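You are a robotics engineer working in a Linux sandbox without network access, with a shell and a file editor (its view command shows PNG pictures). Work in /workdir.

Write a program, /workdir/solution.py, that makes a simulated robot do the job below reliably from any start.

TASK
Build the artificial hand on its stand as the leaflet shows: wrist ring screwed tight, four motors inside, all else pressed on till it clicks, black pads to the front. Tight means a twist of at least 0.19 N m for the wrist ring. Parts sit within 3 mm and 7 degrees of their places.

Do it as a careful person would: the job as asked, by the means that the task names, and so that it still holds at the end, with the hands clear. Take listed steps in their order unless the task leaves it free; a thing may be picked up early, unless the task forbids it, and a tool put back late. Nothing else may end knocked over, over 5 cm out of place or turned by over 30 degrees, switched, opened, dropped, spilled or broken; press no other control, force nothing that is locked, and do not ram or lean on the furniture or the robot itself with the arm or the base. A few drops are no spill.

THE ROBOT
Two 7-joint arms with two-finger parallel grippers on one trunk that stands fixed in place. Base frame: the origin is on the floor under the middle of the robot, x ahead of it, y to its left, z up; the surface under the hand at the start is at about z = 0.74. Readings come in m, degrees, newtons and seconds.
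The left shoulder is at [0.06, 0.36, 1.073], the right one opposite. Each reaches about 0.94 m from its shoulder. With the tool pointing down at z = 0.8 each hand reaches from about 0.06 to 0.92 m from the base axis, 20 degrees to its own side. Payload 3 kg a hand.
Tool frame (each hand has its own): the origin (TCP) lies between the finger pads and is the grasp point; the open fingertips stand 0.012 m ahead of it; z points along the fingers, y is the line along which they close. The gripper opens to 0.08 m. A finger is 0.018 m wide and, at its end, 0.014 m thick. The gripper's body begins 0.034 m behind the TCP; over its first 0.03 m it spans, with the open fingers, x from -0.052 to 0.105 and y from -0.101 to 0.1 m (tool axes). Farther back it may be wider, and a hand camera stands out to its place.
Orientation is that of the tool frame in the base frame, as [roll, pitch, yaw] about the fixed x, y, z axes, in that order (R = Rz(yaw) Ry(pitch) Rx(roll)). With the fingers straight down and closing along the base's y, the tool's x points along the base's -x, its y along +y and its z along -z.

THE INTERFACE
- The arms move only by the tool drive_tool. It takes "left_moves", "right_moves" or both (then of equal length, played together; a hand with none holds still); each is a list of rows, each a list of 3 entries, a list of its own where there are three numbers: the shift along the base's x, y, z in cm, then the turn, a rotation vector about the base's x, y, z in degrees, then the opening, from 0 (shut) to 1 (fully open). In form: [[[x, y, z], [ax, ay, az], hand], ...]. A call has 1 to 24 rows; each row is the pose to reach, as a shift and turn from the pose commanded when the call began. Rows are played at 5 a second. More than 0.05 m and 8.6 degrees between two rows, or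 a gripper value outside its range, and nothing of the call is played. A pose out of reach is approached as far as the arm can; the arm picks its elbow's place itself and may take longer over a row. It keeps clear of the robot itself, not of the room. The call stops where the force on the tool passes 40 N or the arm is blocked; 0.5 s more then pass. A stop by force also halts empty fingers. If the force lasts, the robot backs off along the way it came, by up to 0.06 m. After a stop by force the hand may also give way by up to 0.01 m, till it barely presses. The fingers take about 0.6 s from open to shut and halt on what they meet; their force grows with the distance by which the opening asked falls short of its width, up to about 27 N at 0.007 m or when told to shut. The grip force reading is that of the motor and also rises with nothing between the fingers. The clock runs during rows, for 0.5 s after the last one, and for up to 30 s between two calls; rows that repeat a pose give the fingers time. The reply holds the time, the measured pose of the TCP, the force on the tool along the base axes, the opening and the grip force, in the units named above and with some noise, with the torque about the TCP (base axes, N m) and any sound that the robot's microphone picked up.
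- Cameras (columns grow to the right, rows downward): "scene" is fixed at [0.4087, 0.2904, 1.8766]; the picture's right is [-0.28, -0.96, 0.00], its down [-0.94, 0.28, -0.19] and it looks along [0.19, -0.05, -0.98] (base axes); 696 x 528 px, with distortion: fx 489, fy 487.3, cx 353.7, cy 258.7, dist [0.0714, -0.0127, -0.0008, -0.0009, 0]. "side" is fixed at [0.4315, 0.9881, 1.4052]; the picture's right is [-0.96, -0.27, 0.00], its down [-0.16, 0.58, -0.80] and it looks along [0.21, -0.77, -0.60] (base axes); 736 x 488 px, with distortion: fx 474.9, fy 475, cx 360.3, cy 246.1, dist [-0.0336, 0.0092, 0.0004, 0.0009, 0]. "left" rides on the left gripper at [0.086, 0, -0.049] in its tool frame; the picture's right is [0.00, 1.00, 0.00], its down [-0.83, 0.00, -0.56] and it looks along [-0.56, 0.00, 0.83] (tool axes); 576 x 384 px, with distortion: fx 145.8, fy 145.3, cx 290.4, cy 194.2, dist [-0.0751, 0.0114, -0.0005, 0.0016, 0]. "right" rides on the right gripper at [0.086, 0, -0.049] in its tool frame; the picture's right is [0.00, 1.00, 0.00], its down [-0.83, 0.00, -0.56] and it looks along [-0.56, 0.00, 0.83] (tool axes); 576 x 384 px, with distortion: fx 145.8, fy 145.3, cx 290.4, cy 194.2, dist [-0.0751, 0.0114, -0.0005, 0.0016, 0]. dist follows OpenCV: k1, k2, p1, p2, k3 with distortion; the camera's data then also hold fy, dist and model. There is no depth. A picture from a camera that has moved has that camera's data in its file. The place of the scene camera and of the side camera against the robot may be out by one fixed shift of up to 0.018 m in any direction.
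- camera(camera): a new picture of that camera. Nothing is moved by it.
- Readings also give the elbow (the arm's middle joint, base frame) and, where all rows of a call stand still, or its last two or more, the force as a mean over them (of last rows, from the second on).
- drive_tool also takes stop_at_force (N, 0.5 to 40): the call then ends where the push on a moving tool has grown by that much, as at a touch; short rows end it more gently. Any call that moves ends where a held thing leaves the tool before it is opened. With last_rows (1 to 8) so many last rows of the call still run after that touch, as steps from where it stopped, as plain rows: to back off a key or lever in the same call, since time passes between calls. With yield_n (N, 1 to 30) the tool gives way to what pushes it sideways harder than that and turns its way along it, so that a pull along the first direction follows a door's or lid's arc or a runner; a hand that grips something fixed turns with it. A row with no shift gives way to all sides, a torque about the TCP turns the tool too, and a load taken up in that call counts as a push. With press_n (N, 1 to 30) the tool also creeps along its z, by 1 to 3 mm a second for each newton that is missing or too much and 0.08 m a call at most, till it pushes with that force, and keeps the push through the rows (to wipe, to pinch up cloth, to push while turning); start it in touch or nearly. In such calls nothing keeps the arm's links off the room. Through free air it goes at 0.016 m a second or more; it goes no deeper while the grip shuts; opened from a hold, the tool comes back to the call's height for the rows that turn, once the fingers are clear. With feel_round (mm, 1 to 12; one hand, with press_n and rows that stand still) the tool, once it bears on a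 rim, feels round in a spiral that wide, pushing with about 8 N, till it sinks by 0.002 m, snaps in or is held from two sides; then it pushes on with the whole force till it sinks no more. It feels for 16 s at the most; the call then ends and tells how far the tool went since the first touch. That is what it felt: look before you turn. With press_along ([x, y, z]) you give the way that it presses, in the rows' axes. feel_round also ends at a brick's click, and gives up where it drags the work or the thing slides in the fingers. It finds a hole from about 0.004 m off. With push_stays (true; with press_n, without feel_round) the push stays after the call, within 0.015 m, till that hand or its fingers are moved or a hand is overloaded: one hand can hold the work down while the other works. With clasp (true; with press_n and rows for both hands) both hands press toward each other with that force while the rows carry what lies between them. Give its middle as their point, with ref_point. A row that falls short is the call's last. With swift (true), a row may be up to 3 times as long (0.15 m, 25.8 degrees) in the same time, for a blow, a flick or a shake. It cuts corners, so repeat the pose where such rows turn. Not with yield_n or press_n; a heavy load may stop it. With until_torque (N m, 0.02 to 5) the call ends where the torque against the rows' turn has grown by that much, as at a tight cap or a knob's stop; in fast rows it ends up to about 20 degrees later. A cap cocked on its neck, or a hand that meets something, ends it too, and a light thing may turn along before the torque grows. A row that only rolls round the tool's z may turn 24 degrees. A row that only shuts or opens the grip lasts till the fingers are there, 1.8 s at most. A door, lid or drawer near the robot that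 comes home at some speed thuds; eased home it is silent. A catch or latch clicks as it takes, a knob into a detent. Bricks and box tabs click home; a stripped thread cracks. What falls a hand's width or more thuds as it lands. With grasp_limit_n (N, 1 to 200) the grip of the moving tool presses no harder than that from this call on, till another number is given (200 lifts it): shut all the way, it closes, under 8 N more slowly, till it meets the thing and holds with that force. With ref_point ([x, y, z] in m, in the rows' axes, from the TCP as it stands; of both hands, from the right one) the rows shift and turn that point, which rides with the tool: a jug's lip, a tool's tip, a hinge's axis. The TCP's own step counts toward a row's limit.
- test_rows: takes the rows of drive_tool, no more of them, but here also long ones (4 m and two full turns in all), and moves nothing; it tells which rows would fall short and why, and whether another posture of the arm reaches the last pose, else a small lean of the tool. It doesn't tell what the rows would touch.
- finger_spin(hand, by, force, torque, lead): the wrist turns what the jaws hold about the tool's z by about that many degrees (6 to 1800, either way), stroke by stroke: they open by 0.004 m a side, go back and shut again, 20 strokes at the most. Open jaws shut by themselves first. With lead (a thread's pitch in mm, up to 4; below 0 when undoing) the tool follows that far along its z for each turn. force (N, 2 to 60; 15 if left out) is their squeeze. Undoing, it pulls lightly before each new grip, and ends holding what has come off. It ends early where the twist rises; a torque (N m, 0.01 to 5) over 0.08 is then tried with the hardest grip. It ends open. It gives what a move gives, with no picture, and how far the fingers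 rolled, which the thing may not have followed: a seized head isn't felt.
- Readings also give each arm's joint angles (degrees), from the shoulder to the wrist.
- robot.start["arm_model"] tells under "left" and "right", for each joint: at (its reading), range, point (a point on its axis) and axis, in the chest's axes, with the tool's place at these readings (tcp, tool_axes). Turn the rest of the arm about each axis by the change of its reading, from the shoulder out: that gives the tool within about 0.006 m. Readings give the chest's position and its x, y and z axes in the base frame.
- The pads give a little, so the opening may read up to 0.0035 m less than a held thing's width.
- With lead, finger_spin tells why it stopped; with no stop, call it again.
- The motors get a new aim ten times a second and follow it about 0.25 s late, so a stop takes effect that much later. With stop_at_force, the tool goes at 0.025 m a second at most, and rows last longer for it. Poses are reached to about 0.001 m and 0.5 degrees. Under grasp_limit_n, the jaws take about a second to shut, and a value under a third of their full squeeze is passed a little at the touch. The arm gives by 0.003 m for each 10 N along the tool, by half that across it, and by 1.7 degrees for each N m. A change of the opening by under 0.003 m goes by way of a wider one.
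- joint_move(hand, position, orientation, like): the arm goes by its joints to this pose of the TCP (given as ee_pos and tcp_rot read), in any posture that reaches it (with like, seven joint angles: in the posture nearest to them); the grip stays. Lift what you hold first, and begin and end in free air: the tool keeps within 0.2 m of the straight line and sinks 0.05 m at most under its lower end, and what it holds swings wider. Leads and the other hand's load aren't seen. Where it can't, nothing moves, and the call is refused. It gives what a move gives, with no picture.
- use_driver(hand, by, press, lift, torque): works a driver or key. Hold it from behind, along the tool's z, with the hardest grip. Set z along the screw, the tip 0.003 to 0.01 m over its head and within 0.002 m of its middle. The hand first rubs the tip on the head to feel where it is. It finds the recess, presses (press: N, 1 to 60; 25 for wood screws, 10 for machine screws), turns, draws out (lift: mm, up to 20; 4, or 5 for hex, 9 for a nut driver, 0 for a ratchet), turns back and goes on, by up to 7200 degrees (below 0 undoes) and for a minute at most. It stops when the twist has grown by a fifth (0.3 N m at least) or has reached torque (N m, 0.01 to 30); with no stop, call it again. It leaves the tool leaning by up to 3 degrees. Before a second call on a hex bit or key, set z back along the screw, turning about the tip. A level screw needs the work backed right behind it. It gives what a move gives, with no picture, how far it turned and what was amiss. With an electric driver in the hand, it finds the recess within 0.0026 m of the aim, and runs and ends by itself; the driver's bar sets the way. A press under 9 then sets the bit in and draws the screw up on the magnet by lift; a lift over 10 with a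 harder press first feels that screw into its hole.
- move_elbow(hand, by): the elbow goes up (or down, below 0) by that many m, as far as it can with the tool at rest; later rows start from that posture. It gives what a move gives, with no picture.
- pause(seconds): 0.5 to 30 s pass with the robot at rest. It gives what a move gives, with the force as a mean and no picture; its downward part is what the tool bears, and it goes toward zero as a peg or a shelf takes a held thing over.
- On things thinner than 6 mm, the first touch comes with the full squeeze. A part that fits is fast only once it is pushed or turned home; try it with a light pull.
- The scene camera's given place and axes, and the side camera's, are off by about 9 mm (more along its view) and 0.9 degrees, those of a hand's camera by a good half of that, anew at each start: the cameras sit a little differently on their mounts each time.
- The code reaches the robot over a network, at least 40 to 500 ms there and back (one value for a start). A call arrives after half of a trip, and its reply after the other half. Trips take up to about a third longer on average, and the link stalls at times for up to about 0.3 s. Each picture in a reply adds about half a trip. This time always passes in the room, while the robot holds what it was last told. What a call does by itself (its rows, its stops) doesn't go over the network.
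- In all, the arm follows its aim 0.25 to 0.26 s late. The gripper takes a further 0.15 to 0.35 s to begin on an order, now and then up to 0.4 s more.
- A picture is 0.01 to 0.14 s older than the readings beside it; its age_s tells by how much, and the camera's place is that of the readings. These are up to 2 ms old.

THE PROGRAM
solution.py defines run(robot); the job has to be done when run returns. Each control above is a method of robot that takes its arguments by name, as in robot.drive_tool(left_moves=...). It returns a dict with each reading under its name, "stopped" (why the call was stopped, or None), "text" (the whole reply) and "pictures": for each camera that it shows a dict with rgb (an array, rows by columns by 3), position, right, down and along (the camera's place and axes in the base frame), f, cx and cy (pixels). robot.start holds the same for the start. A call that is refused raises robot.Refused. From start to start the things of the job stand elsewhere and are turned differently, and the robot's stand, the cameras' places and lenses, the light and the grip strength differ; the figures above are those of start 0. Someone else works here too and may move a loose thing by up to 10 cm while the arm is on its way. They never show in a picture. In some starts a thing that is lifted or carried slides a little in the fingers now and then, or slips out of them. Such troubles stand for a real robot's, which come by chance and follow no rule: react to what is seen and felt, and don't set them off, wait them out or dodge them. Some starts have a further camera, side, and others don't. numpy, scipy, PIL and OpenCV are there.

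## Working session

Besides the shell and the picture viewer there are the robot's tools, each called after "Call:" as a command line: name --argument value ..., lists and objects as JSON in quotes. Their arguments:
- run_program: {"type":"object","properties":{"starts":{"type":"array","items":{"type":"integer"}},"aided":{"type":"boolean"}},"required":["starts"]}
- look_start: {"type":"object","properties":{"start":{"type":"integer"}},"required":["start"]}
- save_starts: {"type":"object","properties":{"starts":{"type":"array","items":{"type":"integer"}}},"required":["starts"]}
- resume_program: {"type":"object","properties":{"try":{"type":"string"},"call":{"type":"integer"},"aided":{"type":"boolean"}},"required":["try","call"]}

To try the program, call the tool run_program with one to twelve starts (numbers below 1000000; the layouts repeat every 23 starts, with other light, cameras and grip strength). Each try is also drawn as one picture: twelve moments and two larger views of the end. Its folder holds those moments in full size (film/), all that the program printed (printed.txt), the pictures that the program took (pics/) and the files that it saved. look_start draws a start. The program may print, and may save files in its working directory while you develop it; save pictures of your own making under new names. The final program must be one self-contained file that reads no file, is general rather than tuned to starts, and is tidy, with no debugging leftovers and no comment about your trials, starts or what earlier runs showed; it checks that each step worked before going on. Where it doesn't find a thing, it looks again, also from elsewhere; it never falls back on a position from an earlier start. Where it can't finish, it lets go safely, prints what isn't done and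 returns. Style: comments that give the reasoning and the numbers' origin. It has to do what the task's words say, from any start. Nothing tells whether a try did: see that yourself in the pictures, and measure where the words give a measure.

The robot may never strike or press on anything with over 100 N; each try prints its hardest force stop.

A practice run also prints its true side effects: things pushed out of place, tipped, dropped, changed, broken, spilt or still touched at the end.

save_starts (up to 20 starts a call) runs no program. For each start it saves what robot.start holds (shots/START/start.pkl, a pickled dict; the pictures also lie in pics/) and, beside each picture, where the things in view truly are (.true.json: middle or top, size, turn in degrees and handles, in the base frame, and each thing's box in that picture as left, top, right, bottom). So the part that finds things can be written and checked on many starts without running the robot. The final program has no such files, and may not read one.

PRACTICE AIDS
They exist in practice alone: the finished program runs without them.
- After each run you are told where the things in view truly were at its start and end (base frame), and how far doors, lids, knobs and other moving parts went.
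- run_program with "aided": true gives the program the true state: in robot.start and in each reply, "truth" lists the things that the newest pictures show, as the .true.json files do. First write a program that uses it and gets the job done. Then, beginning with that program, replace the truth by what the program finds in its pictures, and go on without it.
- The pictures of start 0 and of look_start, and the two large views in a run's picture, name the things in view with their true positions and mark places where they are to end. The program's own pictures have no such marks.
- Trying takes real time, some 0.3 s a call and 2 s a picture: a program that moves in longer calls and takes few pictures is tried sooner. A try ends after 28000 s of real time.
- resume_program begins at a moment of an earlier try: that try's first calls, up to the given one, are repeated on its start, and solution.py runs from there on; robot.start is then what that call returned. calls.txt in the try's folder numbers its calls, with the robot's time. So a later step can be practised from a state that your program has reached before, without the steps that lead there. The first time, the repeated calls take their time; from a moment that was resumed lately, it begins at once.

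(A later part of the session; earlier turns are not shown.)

```bash
cd /workdir; ls; wc -l src/*; cat src/45_kinds*
```

```text
dev
pics
runs
shots
solution.py
solution_v5_final.py
src
src_v1
src_v2
src_v3
src_v4
src_v5
start0
v
    16 src/00_head.py
   114 src/10_geometry.py
   175 src/20_arm.py
   183 src/30_shapes.py
   261 src/40_views.py
   154 src/45_kinds.py
   381 src/50_finding.py
   154 src/55_scene.py
   472 src/60_planning.py
   571 src/70_job.py
  2481 total
# ------------------------------------------------------------------------------------------
# The kinds of parts
# ------------------------------------------------------------------------------------------

def resting_poses(shape):
    """The ways in which a shape can rest on a level plane with its middle over the origin, upright first."""
    centre = shape.skin(3 * MM)[0].mean(0)
    faces = ConvexHull(shape.corners).equations
    heights = -(faces[:, :3] @ centre + faces[:, 3])
    downs = [np.array([0, 0, -1.])]
    for face, height in sorted(zip(faces, heights), key=lambda pair: pair[1]):
        # Steady is a face on which a tilt of 9 degrees to any side leaves the centre higher.
        tilts = rotation(np.radians(9) * unit(np.cross(face[:3], np.array(list(itertools.product((-1.1, 0, 1), repeat=3))))))
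        steady = ((shape.corners - centre) @ (tilts @ face[:3]).T).max(0).min() > height - 1e-5
        if steady and max(face[:3] @ down for down in downs) < np.cos(np.radians(25)):
            downs.append(face[:3])
    poses = []
    for down in downs:
        axis = np.cross(down, [0, 0, -1]) + [1e-9, 0, 0]
        pose = frame(rotation(unit(axis) * np.arccos(np.clip(-down[2], -1, 1)))) @ shift(*-shape.middle)
        poses.append(raised(pose, -carry(pose, shape.corners)[:, 2].min()))
    return np.array(poses)


class Grips:
    """The ways to hold a part: tool poses in its frame, the widths between the pads, and what each costs.

    A hold gives a point between two opposite faces, how the closing line lies, the width in mm, and
    an extra cost if it is one for want of better.
    The hand may come from any side round the closing line, and take the point more or less deep.
    """

    def __init__(self, shape, holds):
        pad = np.array([(x, 0, z) for x in range(-8, 9, 2) for z in np.arange(-8.5, 12, 2)]) * MM
        approaches = np.array([about('y', angle) @ about('z', flip) @ DOWN @ offset(0, 0, -depth)
                               for angle in (-5, 5, *range(0, 360, 10)) for flip in (0, 180) for depth in range(0, 16, 3)])
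        skin, rows = np.vstack([shape.skin(shape.radius / 9)[0], shape.corners]), []
        centre_of_mass = shape.pieces[0].mean(0)
        for centre, closing, width, *extra in holds:
            hand = Shape(finger_pieces((width + 2) * MM) + [('robot', block(-90, -31, 22, 101, x=10))])
            for pose in offset(*centre) @ closing @ approaches:
                sides = [shape.depth_inside(carry(pose, pad + [0, side * (width / 2 - 1.5) * MM, 0])) > 0 for side in (-1, 1)]
                contact = (sides[0] & sides[1]).mean()
                points = carry(inverse(pose), skin)
                # With 2 mm to spare ahead, or the closing fingers would wedge a shoulder of the part against the table.
                if contact > 0.08 and hand.depth_inside(points - [0, 0, 2 * MM]).max() < 0:
                    passed = points[(np.abs(points[:, 0]) < 11 * MM) & (points[:, 2] < 13 * MM), 1]
                    # Off the part's axis its weight, or the pressing, would turn it between the pads.
                    lever = np.linalg.norm((pose[:3, 3] - centre_of_mass)[:2])
                    rows.append((pose, width * MM, max(width * MM, 2 * np.abs(passed).max()),
                                 0.4 / contact + (lever / (15 * MM)) ** 2 + sum(extra)))
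        self.poses, self.widths, self.spans, self.costs = map(np.array, zip(*rows))


class Kind:
    """`twins` are the turns that leave a part looking, and fitting, the same."""

    def __init__(self, name, shape, holds=(), count=1, twins=np.eye(4)[None], rests=None):
        self.name, self.shape, self.holds, self.count, self.twins = name, shape, holds, count, twins
        self.rests = resting_poses(shape) if rests is None else rests
        self.spacing = np.clip(shape.radius / 7, 2.5 * MM, 7 * MM)
        self.skin = shape.skin(self.spacing)
        self.colour = shape.materials[1 if shape.materials[0] == 'mirror' else 0]
        self.latches = name not in ('wrist ring', 'motor')

    def grips(self):
        return Grips(self.shape, self.holds)


def round_rests(shape):
    """A round part stands, lies or stands on its head."""
    poses = about('x', np.array([0, 90, 180])) @ shift(*-shape.middle)
    return np.array([raised(pose, -carry(pose, shape.corners)[:, 2].min()) for pose in poses])


ANY_TURN = about('z', np.arange(0, 360, 15))
FRONT, SIDES, ENDS = np.eye(4), about('z', 90), about('x', 90)  # closing along the part's y, x or z
KINDS = {kind.name: kind for kind in (
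    Kind('stand', STAND, rests=np.eye(4)[None]),
    Kind('palm', PALM, [((0, 8.55, 45), FRONT, 53.5)] + [((x, -1.4, 60), FRONT, 33.6) for x in (-25, 0, 25)]
         + [((x, -1.4, 52), FRONT, 33.6) for x in (-31, 31)]
         + [((0, y, 44), SIDES, 39.4) for y in (26, 29)] + [((0, 0, 37.4), ENDS, 74.8)]),
    Kind('knuckle bar', BAR, [((x, -1.35, 9.5), FRONT, 32.5) for x in (-21, 0, 21)]
         + [((0, y, 33), SIDES, 69.6, 8) for y in (-3, 3)]),  # by its outer pegs, should it lie on its back
    Kind('wrist ring', RING, [((0, 0, 9.5), SIDES, 44)], twins=ANY_TURN, rests=round_rests(RING)),
    Kind('battery', BATTERY, [((0, y, z), SIDES, 32) for y, z in ((0, 22), (0, 38), (-3, 38), (3, 38))]
         + [((0, 0, 32), FRONT, 12.8)],
         twins=about('z', np.array([0, 180]))),
    Kind('thumb link', THUMB_LINK, [((5, -0.55, 20), FRONT, 21.7), ((9, -0.55, 27), FRONT, 21.7),
                                    ((12, 0, 39), FRONT, 8.8), ((5.5, 0, 21.5), about('y', 27.6) @ SIDES, 18.2)]),
    Kind('thumb tip', THUMB_TIP, [((0, -2, 21), about('x', 5), 22.4), ((0, -0.5, 19), SIDES, 20.2)]),
    Kind('motor', MOTOR, [((0, 0, z), SIDES, 12) for z in (10, 30)], 4, ANY_TURN, round_rests(MOTOR)),
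    Kind('finger link', LINK, [((0, -0.8, 27), FRONT, 19.6), ((0, 0, 27), SIDES, 18)], 4),
    Kind('fingertip', TIP, [((0, -2.4, 25), about('x', 9), 19), ((0, -1.5, 24), SIDES, 17.7)], 4))}


UNKNOWN = Kind('unknown', Shape([('any', rod(0, 20, 50))]), rests=np.eye(4)[None])  # what the fingers may have met
OPEN_HAND = Kind('hand', Shape(finger_pieces(WIDEST) + HAND_PIECES[:1]), rests=np.eye(4)[None])  # as its camera sees it


class Thing:
    """A part, or the stand. `views` are the pictures that show it where it is now."""

    def __init__(self, kind, pose, views=()):
        self.kind, self.shape, self.pose, self.views = kind, kind.shape, pose, list(views)
        self.built = False
        self.doubtful = False
        self.cleared = False  # it is known to be out of the building's way

    @property
    def middle(self):
        return carry(self.pose, self.shape.middle[None])[0]

    @property
    def loose(self):
        return bool(self.kind.holds) and not self.built

    @property
    def upright(self):
        return self.pose[2, 2] > np.cos(np.radians(10))

    @property
    def foot(self):
        return carry(self.pose, self.shape.corners)[:, 2].min()

    @property
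    def top(self):
        return carry(self.pose, self.shape.corners)[:, 2].max()

    def hides(self, eye, points):
        back = inverse(self.pose)
        origin = carry(back, eye[None])[0]
        return self.shape.cast(origin, carry(back, points) - origin)[1] < 0.99


class Step:
    """A part's place in the palm's frame, and how far it goes in or on, both in mm."""

    def __init__(self, name, place, depth):
        self.kind, self.place, self.depth = KINDS[name], offset(*place), depth * MM


PALM_ON_STAND = offset(0, 0, 56)  # on the post, 36 mm high, and the tight ring


def leaflet_steps(row):
    """The leaflet's order. It leaves the order within four like parts free; `row` gives that."""
    return ([Step('wrist ring', (0, 0, -20), 38), Step('palm', (0, 0, 0), 18)]
            + [Step('motor', (ROW[k], 0, 53), 22) for k in row]
            + [Step('knuckle bar', (0, 0, 75), 12), Step('battery', (0, 26, 37.5), 18),
               Step('thumb link', (58.4, -3.1, 32.5), 10), Step('thumb tip', (70.4, -3.1, 66), 10)]
            + [Step('finger link', (ROW[k], 0, 75 + KNUCKLES[k]), 10) for k in row]
            + [Step('fingertip', (ROW[k], 0, 115 + KNUCKLES[k]), 10) for k in row])
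```

```bash
cd /workdir; cat src/50_finding*
```

```text
# ------------------------------------------------------------------------------------------
# Finding things by their colours
# ------------------------------------------------------------------------------------------

# Mean and spread of (lightness, warmth, greenness), all counted from the table's colour in the same
# camera, which takes out the light and the colour cast. The spreads are two to three standard deviations.
COLOURS = {
    'table': ((0, 0.01, 0), (0.7, 0.11, 0.08)),
    'wood': ((0, 0.87, 0.03), (0.8, 0.22, 0.08)),
    'white': ((0.3, 0.39, -0.02), (0.7, 0.16, 0.1)),
    'steel': ((0.2, 0.4, -0.02), (0.85, 0.17, 0.1)),
    'dark': ((-0.6, 0.26, -0.03), (0.65, 0.12, 0.1)),
    'black': ((-1.25, 0.34, -0.03), (0.85, 0.35, 0.2)),
    'mirror': ((-0.5, 0.3, 0), (0.9, 0.7, 0.2)),
    'blue': ((-0.5, -1.15, 0.02), (1.2, 0.75, 0.25)),
    'yellow': ((-0.2, 1.45, 0.38), (1.0, 0.75, 0.25)),
    'gold': ((-0.3, 1.6, 0.33), (1.0, 0.85, 0.25)),
    'orange': ((-0.2, 1.6, -0.02), (1.0, 0.6, 0.15)),
    'any': ((0, 0, 0), (99, 99, 99))}
SIGHT = 0.36  # beyond this a finger link is under 8 pixels wide

ORIGIN = np.array([0.2, -0.8])  # the maps cover what the arms can reach, and a margin
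EXTENT = np.array([1.0, 1.8])
CELL = 2 * MM
FLAT = np.full(np.rint(EXTENT / CELL).astype(int), TABLE, np.float32)  # heights of a bare table


def colour_features(rgb):
    red, green, blue = np.moveaxis(np.log(rgb.astype(np.float32) + 8), -1, 0)
    return np.stack([(red + green + blue) / 3, red - blue, green - (red + blue) / 2], -1)


def grid(cell, height):
    x, y = (np.arange(cell / 2, size, cell) + start for start, size in zip(ORIGIN, EXTENT))
    return np.stack(np.meshgrid(x, y, [height], indexing='ij'), -1)[:, :, 0]


def look_up(chart, points):
    """The values of a map under points; beyond the map, those of its border."""
    scale = np.float32(chart.shape[0] / EXTENT[0])
    i, j = (np.clip(((points[..., k] - np.float32(ORIGIN[k])) * scale).astype(np.int32), 0, chart.shape[k] - 1) for k in (0, 1))
    return chart[i, j]


def room_around(mask):
    """For each cell of a map, the distance to the nearest one outside the mask."""
    return cv2.distanceTransform(mask.astype(np.uint8), cv2.DIST_L2, 5) * (EXTENT[0] / mask.shape[0])


def learn_table_colour(camera, views):
    """The bare table fills most of what lies right under the camera over the work area."""
    cells = grid(5 * CELL, TABLE).reshape(-1, 3)
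    cells = cells[(cells[:, 0] > 0.55) & (cells[:, 0] < 0.88)]
    colours = []
    for view in views:
        index, span, seen = view.locate(cells)
        colours.append(colour_features(view.rgb.reshape(-1, 3)[index[seen & (span < 0.28)]]))
    colours = np.vstack(colours)
    camera.table_colour = np.median(colours[colours[:, 1] < np.percentile(colours[:, 1], 70)], 0)


class Evidence:
    """One picture sorted by colour, with how well each pixel is accounted for so far (0 to 1)."""

    def __init__(self, view):
        self.view = view
        features = colour_features(cv2.GaussianBlur(view.rgb.astype(np.float32), (3, 3), 0.6))
        features = (features - view.camera.table_colour).reshape(-1, 3).T.astype(np.float32)
        self.fits = np.empty((len(COLOURS), features.shape[1]), np.float16)
        for k, (mean, spread) in enumerate(COLOURS.values()):
            self.fits[k] = np.exp(-0.5 * sum(((f - m) / s) ** 2 for f, m, s in zip(features, mean, spread)) ** 2)
        mirror = list(COLOURS).index('mirror')  # a motor's can also takes on the colours around it
        self.fits[mirror] = np.maximum(self.fits[mirror], np.maximum(self.fit('table'), self.fit('wood')))
        self.depth = view.camera.hand_depth(view.width).ravel().copy()
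        self.background = self.known = None

    def fit(self, material):
        return self.fits[list(COLOURS).index(material)]

    def set_background(self, beyond):
        """Table and racks account for their own colours; what lies beyond the table top may have any."""
        pose = self.view.pose.astype(np.float32)
        rays = self.view.camera.rays.reshape(-1, 3) @ pose[:3, :3].T
        ground = pose[:3, 3] + rays * ((TABLE - pose[2, 3]) / np.minimum(rays[:, 2:], -1e-3))
        self.background = np.maximum(np.maximum(self.fit('table'), self.fit('wood')),
                                     np.where(look_up(beyond, ground), 0.8, 0.35)).astype(np.float32)
        self.known = self.background.copy()

    def account_for(self, thing):
        camera = inverse(thing.pose) @ self.view.pose
        middle = carry(inverse(camera), thing.shape.middle[None])[0]
        rays, span = self.view.camera.rays.reshape(-1, 3), np.linalg.norm(middle)
        cone = np.sqrt(1 - (thing.shape.radius / span) ** 2) if span > thing.shape.radius else -1
        near = np.flatnonzero(rays @ unit(middle).astype(np.float32) > cone)
        if len(near):
            piece, depth = thing.shape.cast(camera[:3, 3], rays[near] @ camera[:3, :3].T)
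            front = depth < self.depth[near]
            near, colour = near[front], colour_numbers(thing.shape.materials[:-1])[piece[front]]
            self.depth[near] = depth[front]
            self.known[near] = np.maximum(self.fits[colour, near], self.background[near])

    def gain(self, kind, poses, thinning=1, afresh=False):
        """For each pose of a part: the pixels that it accounts for better than before, and all that it covers."""
        points, normals, materials = (column[::thinning] for column in kind.skin)
        poses, eye = poses.astype(np.float32), self.view.pose[:3, 3].astype(np.float32)
        points = carry(poses, points.astype(np.float32))
        index, span, seen = self.view.locate(points, self.depth)
        facing = ((eye - points) * (normals.astype(np.float32) @ np.swapaxes(poses[:, :3, :3], 1, 2))).sum(-1)
        counted = (materials != 'any') & ~(afresh & (materials == 'black'))  # a glossy pad can pass for bare table
        area = seen * counted * np.maximum(facing, 0) / (span * (span ** 2 + 0.1 ** 2))
        area *= thinning * (kind.spacing * self.view.camera.matrix[0, 0]) ** 2
        better = self.fits[colour_numbers(materials), index] - (self.background if afresh else self.known)[index]
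        return np.array([(area * better).sum(1), area @ np.where(materials == 'mirror', 0.2, 1)])


def colour_numbers(materials):
    return np.array([list(COLOURS).index(material) for material in materials])


def chart_bare_table(evidence):
    """Maps of the cells in which some picture shows the bare table, and of those that any picture shows."""
    cells = grid(CELL, TABLE)
    bare, shown = np.zeros((2,) + cells.shape[:2])
    for item in evidence:
        window = np.ix_(*(np.abs(line - at) < SIGHT for line, at in zip((cells[:, 0, 0], cells[0, :, 1]), item.view.pose[:2, 3])))
        index, span, seen = item.view.locate(cells[window], item.depth)
        weight = (seen & (span < 1.3 * SIGHT)) / span ** 2
        bare[window] += weight * (item.fit('table')[index] > 0.5)
        shown[window] += weight
    return bare > 0.2 * shown + 1e-6, shown > 0


def nearest(evidence, point, count):
    """The pictures that show a point from nearest by."""
    ranked = []
    for k, item in enumerate(evidence):
        _, span, seen = item.view.locate(point + 12 * MM * np.r_[np.eye(3), -np.eye(3)])
        if seen.sum() >= 2 and span.mean() < SIGHT + 0.06:
            ranked.append((span.mean() / np.sqrt(seen.mean()), k))
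    return [evidence[k] for _, k in sorted(ranked)[:count]]


def likely_spots(evidence, kind, area, count, heights=(8, 18, 30, 42)):
    """Where the pictures agree that something of a part's colour is, of which nothing is known yet."""
    cell, charts = 2 * CELL, []
    inside = look_up(area, grid(cell, TABLE))
    for height in heights:
        points = grid(cell, TABLE + height * MM)[inside]
        total, weights = np.zeros((2, len(points)))
        for item in evidence:
            near = np.flatnonzero(np.abs(points[:, 1] - item.view.pose[1, 3]) < SIGHT)
            index, span, seen = item.view.locate(points[near], item.depth)
            weight = (seen & (span < SIGHT + 0.06)) / (span ** 2 + 0.1 ** 2)
            fit = item.fit(kind.colour)[index]
            if 'black' in kind.shape.materials:
                fit = np.maximum(fit, 0.6 * item.fit('black')[index])
            total[near] += weight * (fit - item.known[index])
            weights[near] += weight
        chart = np.zeros(inside.shape)
        chart[inside] = np.maximum(total / (weights + 20), 0)  # 20 is the weight of one picture from 0.2 m
        charts.append(ndimage.gaussian_filter(chart, kind.shape.radius / 6 / cell))
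    best, spots = np.max(charts, 0), grid(cell, TABLE)
    spots[..., 2] += np.take(heights, np.argmax(charts, 0)) * MM
    peaks = (best == ndimage.maximum_filter(best, 2 * int(kind.shape.radius / 2 / cell) + 1)) & (best > 0.04)
    return spots[peaks][np.argsort(-best[peaks])[:count]]


SUPPORTS = (0, 11 * MM)  # the table; a rack or the stand's plate


def resting_near(evidence, kind, spot, thorough):
    """Tries a part near a spot in all its resting poses and headings, from coarse to fine steps.

    Gives the best pose, and the best in another way of resting if that comes close. Colours alone may
    mislead, as in a shadow; a thorough search also gives other headings and more of the runners-up.
    """
    def poses_of(trials):
        x, y, heading, support, rest = trials.T
        return frame(place=np.c_[x, y, TABLE + support]) @ about('z', heading) @ kind.rests[rest.astype(int)]

    def ranked(trials, thinning):
        poses = poses_of(trials)
        gains = sum(item.gain(kind, poses, thinning)[0] for item in evidence)
        return trials[np.argsort(-gains)], -np.sort(-gains)

    def refined(trials):
        for level, kept in ((2, 5), (4, 2), (8, 1)):
            around = np.array(list(itertools.product(*[(-1, 0, 1)] * 3, [0], [0]))) * [step, step, turn, 0, 0] / level
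            trials, gains = ranked((trials[:kept, None] + around).reshape(-1, 5), 2 if level == 2 else 1)
        return gains[0], poses_of(trials[:1])[0]

    step, turn = kind.shape.radius / 4, 30
    steps = step * np.array([(i, j) for i in range(-2, 3) for j in range(-2, 3) if i * i + j * j <= 5])
    rests = range(len(kind.rests) - (kind.name == 'wrist ring'))  # no picture tells whether it is upside down
    trials = np.array([(*(spot[:2] + aside), heading, support, rest) for aside in steps for heading in range(0, 360, turn)
                       for support in SUPPORTS for rest in rests])
    trials, gains = ranked(ranked(trials, 8)[0][:300], 2)
    if gains[0] <= 0:
        return []
    labels, tried, kept, share = np.c_[trials[:, 2] // 90 * thorough, trials[:, 3:]], *((14, 10, 0.6) if thorough else (3, 2, 0.85))
    ways = list(dict.fromkeys(map(tuple, labels)))
    ways = ways[:tried] + [way for way in ways[tried:] if way[2] == 0 and not thorough]  # standing upright is always tried
    results = sorted((refined(trials[(labels == way).all(1)]) for way in ways), key=lambda result: -result[0])
    return [pose for gain, pose in results[:kept] if gain > share * results[0][0]]


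def leaning_near(evidence, kind, spot):
    """The same for a part that has fallen and may lie at any slant: of many random poses, the best are improved in ever smaller steps.

    The first round finds the part's middle, which leaves the second one more trials for its slant.
    """
    def rated(turns, middles, thinning):
        poses = frame(turns, middles) @ shift(*-kind.shape.middle)
        poses[..., 2, 3] = np.maximum(poses[..., 2, 3], TABLE - (poses[..., 2, :3] @ kind.shape.corners.T).min(-1))
        return poses, sum(item.gain(kind, poses.reshape(-1, 4, 4), thinning)[0] for item in evidence).reshape(poses.shape[:-2])

    random, radius, results = np.random.default_rng(0), kind.shape.radius, []
    for spread in (radius / 3, radius / 10):
        poses, gains = rated(Rotation.random(6000, random_state=random).as_matrix(), random.normal(spot, spread, (6000, 3)), 8)
        poses = poses[np.argsort(-gains)]
        for size, kept in zip(np.geomspace(0.25, 0.03, 9), (60, 40, 25, 15, 10, 8, 6, 5, 5)):
            turns, shifts = random.normal(0, size, (2, kept, 40, 3)) * (np.arange(40) > 0)[:, None]
            poses, gains = rated(rotation(turns) @ poses[:kept, None, :3, :3],
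                                 carry(poses[:kept], kind.shape.middle[None]) + shifts * radius / 2, 4 if kept > 10 else 1)
            poses = poses[np.arange(kept), gains.argmax(1)][np.argsort(-gains.max(1))]
        if gains.max() <= 0:
            break
        spot, results = Thing(kind, poses[0]).middle, results + list(poses)
    return results


def lay_flat(kind, pose):
    """The pose tipped onto the nearest face on which the part can rest, and by how many degrees."""
    downs = (kind.twins[:, None, :3, :3] @ -kind.rests[None, :, 2, :3, None]).reshape(-1, 3) @ pose[:3, :3].T
    down = downs[downs[:, 2].argmin()]
    angle = np.arccos(np.clip(-down[2], -1, 1))
    middle = carry(pose, kind.shape.middle[None])[0]
    return moved_about(pose, middle, np.r_[0, 0, 0, angle * unit(np.cross(down, [0, 0, -1]))]), np.degrees(angle)


def settle(thing, others):
    """Fits a thing to its pictures. Unless it clearly leans, it rests on a face, which pins its tilt and height.

    Returns the share of its outline that the pictures bear out, less a fifth if it leans.
    """
    free, free_support = fit_outline(thing.shape, thing.pose, thing.views, others, spread=(6, 6, 3, 4, 4, 15))
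    thing.pose, lean = lay_flat(thing.kind, free)
    on_table = thing.foot < TABLE + 1.1 * MM
    thing.pose = raised(thing.pose, (TABLE - thing.foot) * on_table)
    thing.pose, support = fit_outline(thing.shape, thing.pose, thing.views, others, reaches=(2, 1.5),
                                      spread=(3, 3, 0 if on_table else 3, 0, 0, 10))
    if lean > 4 and support < 0.8 * free_support:
        thing.pose, support = free, 0.8 * free_support
    return support


def refit(item, kind, poses, others, **options):
    """Fits a part to one picture from several first guesses, of which the first is the likeliest.

    Edges and colours count alike. Returns the best pose, and the share of its outline that is borne out.
    """
    poses, supports = map(np.array, zip(*(fit_outline(kind.shape, pose, [item.view], others, **options) for pose in poses)))
    gains, areas = item.gain(kind, poses)
    best = (supports + gains / (areas.max() + 20) + 0.08 * (np.arange(len(poses)) == 0)).argmax()
    return poses[best], supports[best]


SURE = 0.23  # the merit of a guess that needs no second look


class Guess(Thing):
    """A thing as some pictures suggest it."""

    def __init__(self, kind, pose, evidence, others):
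        super().__init__(kind, pose, [item.view for item in evidence])
        self.evidence, self.challenged = evidence, False
        self.support = settle(self, others)

    def merit(self):
        """Joins what speaks for it: the edges along its outline, and the pixels that it accounts for.

        Real parts come to 0.2 and more. A white part on the steel plate has only its edges.
        """
        gain, area = np.array([item.gain(self.kind, self.pose[None])[:, 0] for item in self.evidence]).T
        if self.support < 0.27 or (gain / (area + 40)).min() < -0.3:
            return 0
        return self.support * (gain.sum() / (area.sum() + 20) + 0.3) * (1 if self.upright else 0.93)


def look_alikes(thing, kind):
    """The poses in which a part of some kind could be mistaken for a thing: turned by quarters or end for end."""
    if kind.holds and kind.twins is not ANY_TURN and abs(kind.shape.radius / thing.shape.radius - 1) < 0.3:
        for flip, turn in itertools.product((0, 180), range(0, 360, 90)):
            pose = thing.pose @ shift(*thing.shape.middle) @ about('x', flip) @ about('z', turn) @ shift(*-kind.shape.middle)
            pose, lean = lay_flat(kind, pose)
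            if lean < 20 and (kind is not thing.kind or flip or turn):
                yield raised(pose, thing.foot - Thing(kind, pose).foot)


def places_to_try(evidence, kind, known, area, count, fallen):
    """Rounds of spots, each with the search that is to be made there; the quickest and likeliest first."""
    quick, thorough = (functools.partial(resting_near, thorough=flag) for flag in (False, True))
    yield [(spot, quick) for spot in likely_spots(evidence, kind, area, count)]
    spots = likely_spots(evidence, kind, area, count)
    yield [(spot, thorough if rank < 2 else quick) for rank, spot in enumerate(spots)] + [(spot, leaning_near) for spot in spots[:2 * fallen]]
    for stand in (thing for thing in known if thing.kind.name == 'stand'):
        if fallen:  # on top of the hand, which grows to 240 mm
            over = np.linalg.norm(grid(CELL, TABLE) - stand.pose[:3, 3], axis=-1) < 0.08
            yield [(spot, leaning_near) for spot in likely_spots(evidence, kind, over, 2, range(54, 240, 8))]
        if kind.colour == 'white':  # on the stand's plate, colour may tell too little
            yield [(spot, quick) for spot in (stand.pose @ about('z', np.arange(0, 360, 30)) @ offset(40, 0, 25))[:, :3, 3]]


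def find_things(evidence, wanted, known, area, fallen):
    """Finds up to `wanted[kind]` more things of each of some kinds that have the same colour, and may have `fallen`.

    Each spot is tried as every kind. The best guess is taken once it has stood up to its rivals,
    and then hides what lies behind it from the other guesses.
    """
    found, kinds = [], list(wanted)

    def lacking(kind):
        return wanted[kind] - sum(thing.kind is kind for thing in found)

    for places in places_to_try(evidence, kinds[0], known, area, sum(wanted.values()) + 3, fallen):
        guesses = [Guess(kind, pose, near, known + found) for spot, search in places if (near := nearest(evidence, spot, 7))
                   for kind in filter(lacking, kinds) for pose in search(near, kind, spot)]
        while True:
            guesses = [guess for guess in guesses if guess.merit() > 0.12 and possible(guess, known + found)]
            best = max((guess for guess in guesses if lacking(guess.kind)), key=Guess.merit, default=None)
            if best is None:
                break
            if not best.challenged:
                poses = [(kind, pose) for kind in kinds for pose in look_alikes(best, kind)]
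                poses += [(best.kind, pose) for pose in leaning_near(best.evidence, best.kind, best.middle)] if fallen else []
                rivals = [Guess(kind, pose, best.evidence, known + found) for kind, pose in poses]
                for guess in rivals + [best]:
                    guess.challenged = True
                guesses += rivals
                continue
            guesses.remove(best)
            merit = best.merit()
            if merit > 0.19:
                unlike = [(guess.merit(), guess.kind) for guess in guesses if overlap(guess, best) and (
                    guess.kind is not best.kind or angle_between(guess.pose, best.pose @ best.kind.twins).min() > 20)]
                # If it looks more like a kind of which all are known, one of those may be the mistake.
                for thing in known + found:
                    thing.doubtful |= any(kind is thing.kind is not best.kind and other > 1.1 * merit for other, kind in unlike)
                found.append(Thing(best.kind, best.pose, best.views))
                found[-1].doubtful = merit < max([SURE] + [1.15 * other for other, _ in unlike])
                for item in evidence:
                    item.account_for(best)
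        if not any(map(lacking, kinds)):
            break
    return found


def intrusion(a, b):
    """How deep one thing reaches into another; below 0 if they are apart."""
    return b.shape.depth_inside(carry(inverse(b.pose) @ a.pose, np.vstack([a.kind.skin[0], a.shape.middle]))).max()


def overlap(a, b):
    return intrusion(a, b) > 3 * MM


def displaces(a, b):
    """Whether a is a large part that has fallen where b stood, and must have pushed it away."""
    return b.loose and a.kind.name in ('palm', 'knuckle bar') and a.shape.radius > 1.4 * b.shape.radius and overlap(a, b)


def possible(guess, things):
    """Whether a part can be there: it runs through nothing, and higher than a rack it must rest on something.

    The palm's shape has no holes, so a motor that isn't lying flat may reach into it.
    """
    def gives_way(thing):
        return displaces(guess, thing) or (guess.kind.name, thing.kind.name) == ('motor', 'palm') and abs(guess.pose[2, 2]) > 0.4

    return (all(gives_way(thing) for thing in things if overlap(guess, thing))
            and (guess.foot < TABLE + 0.025 or any(intrusion(guess, thing) > -4 * MM for thing in things)))
```

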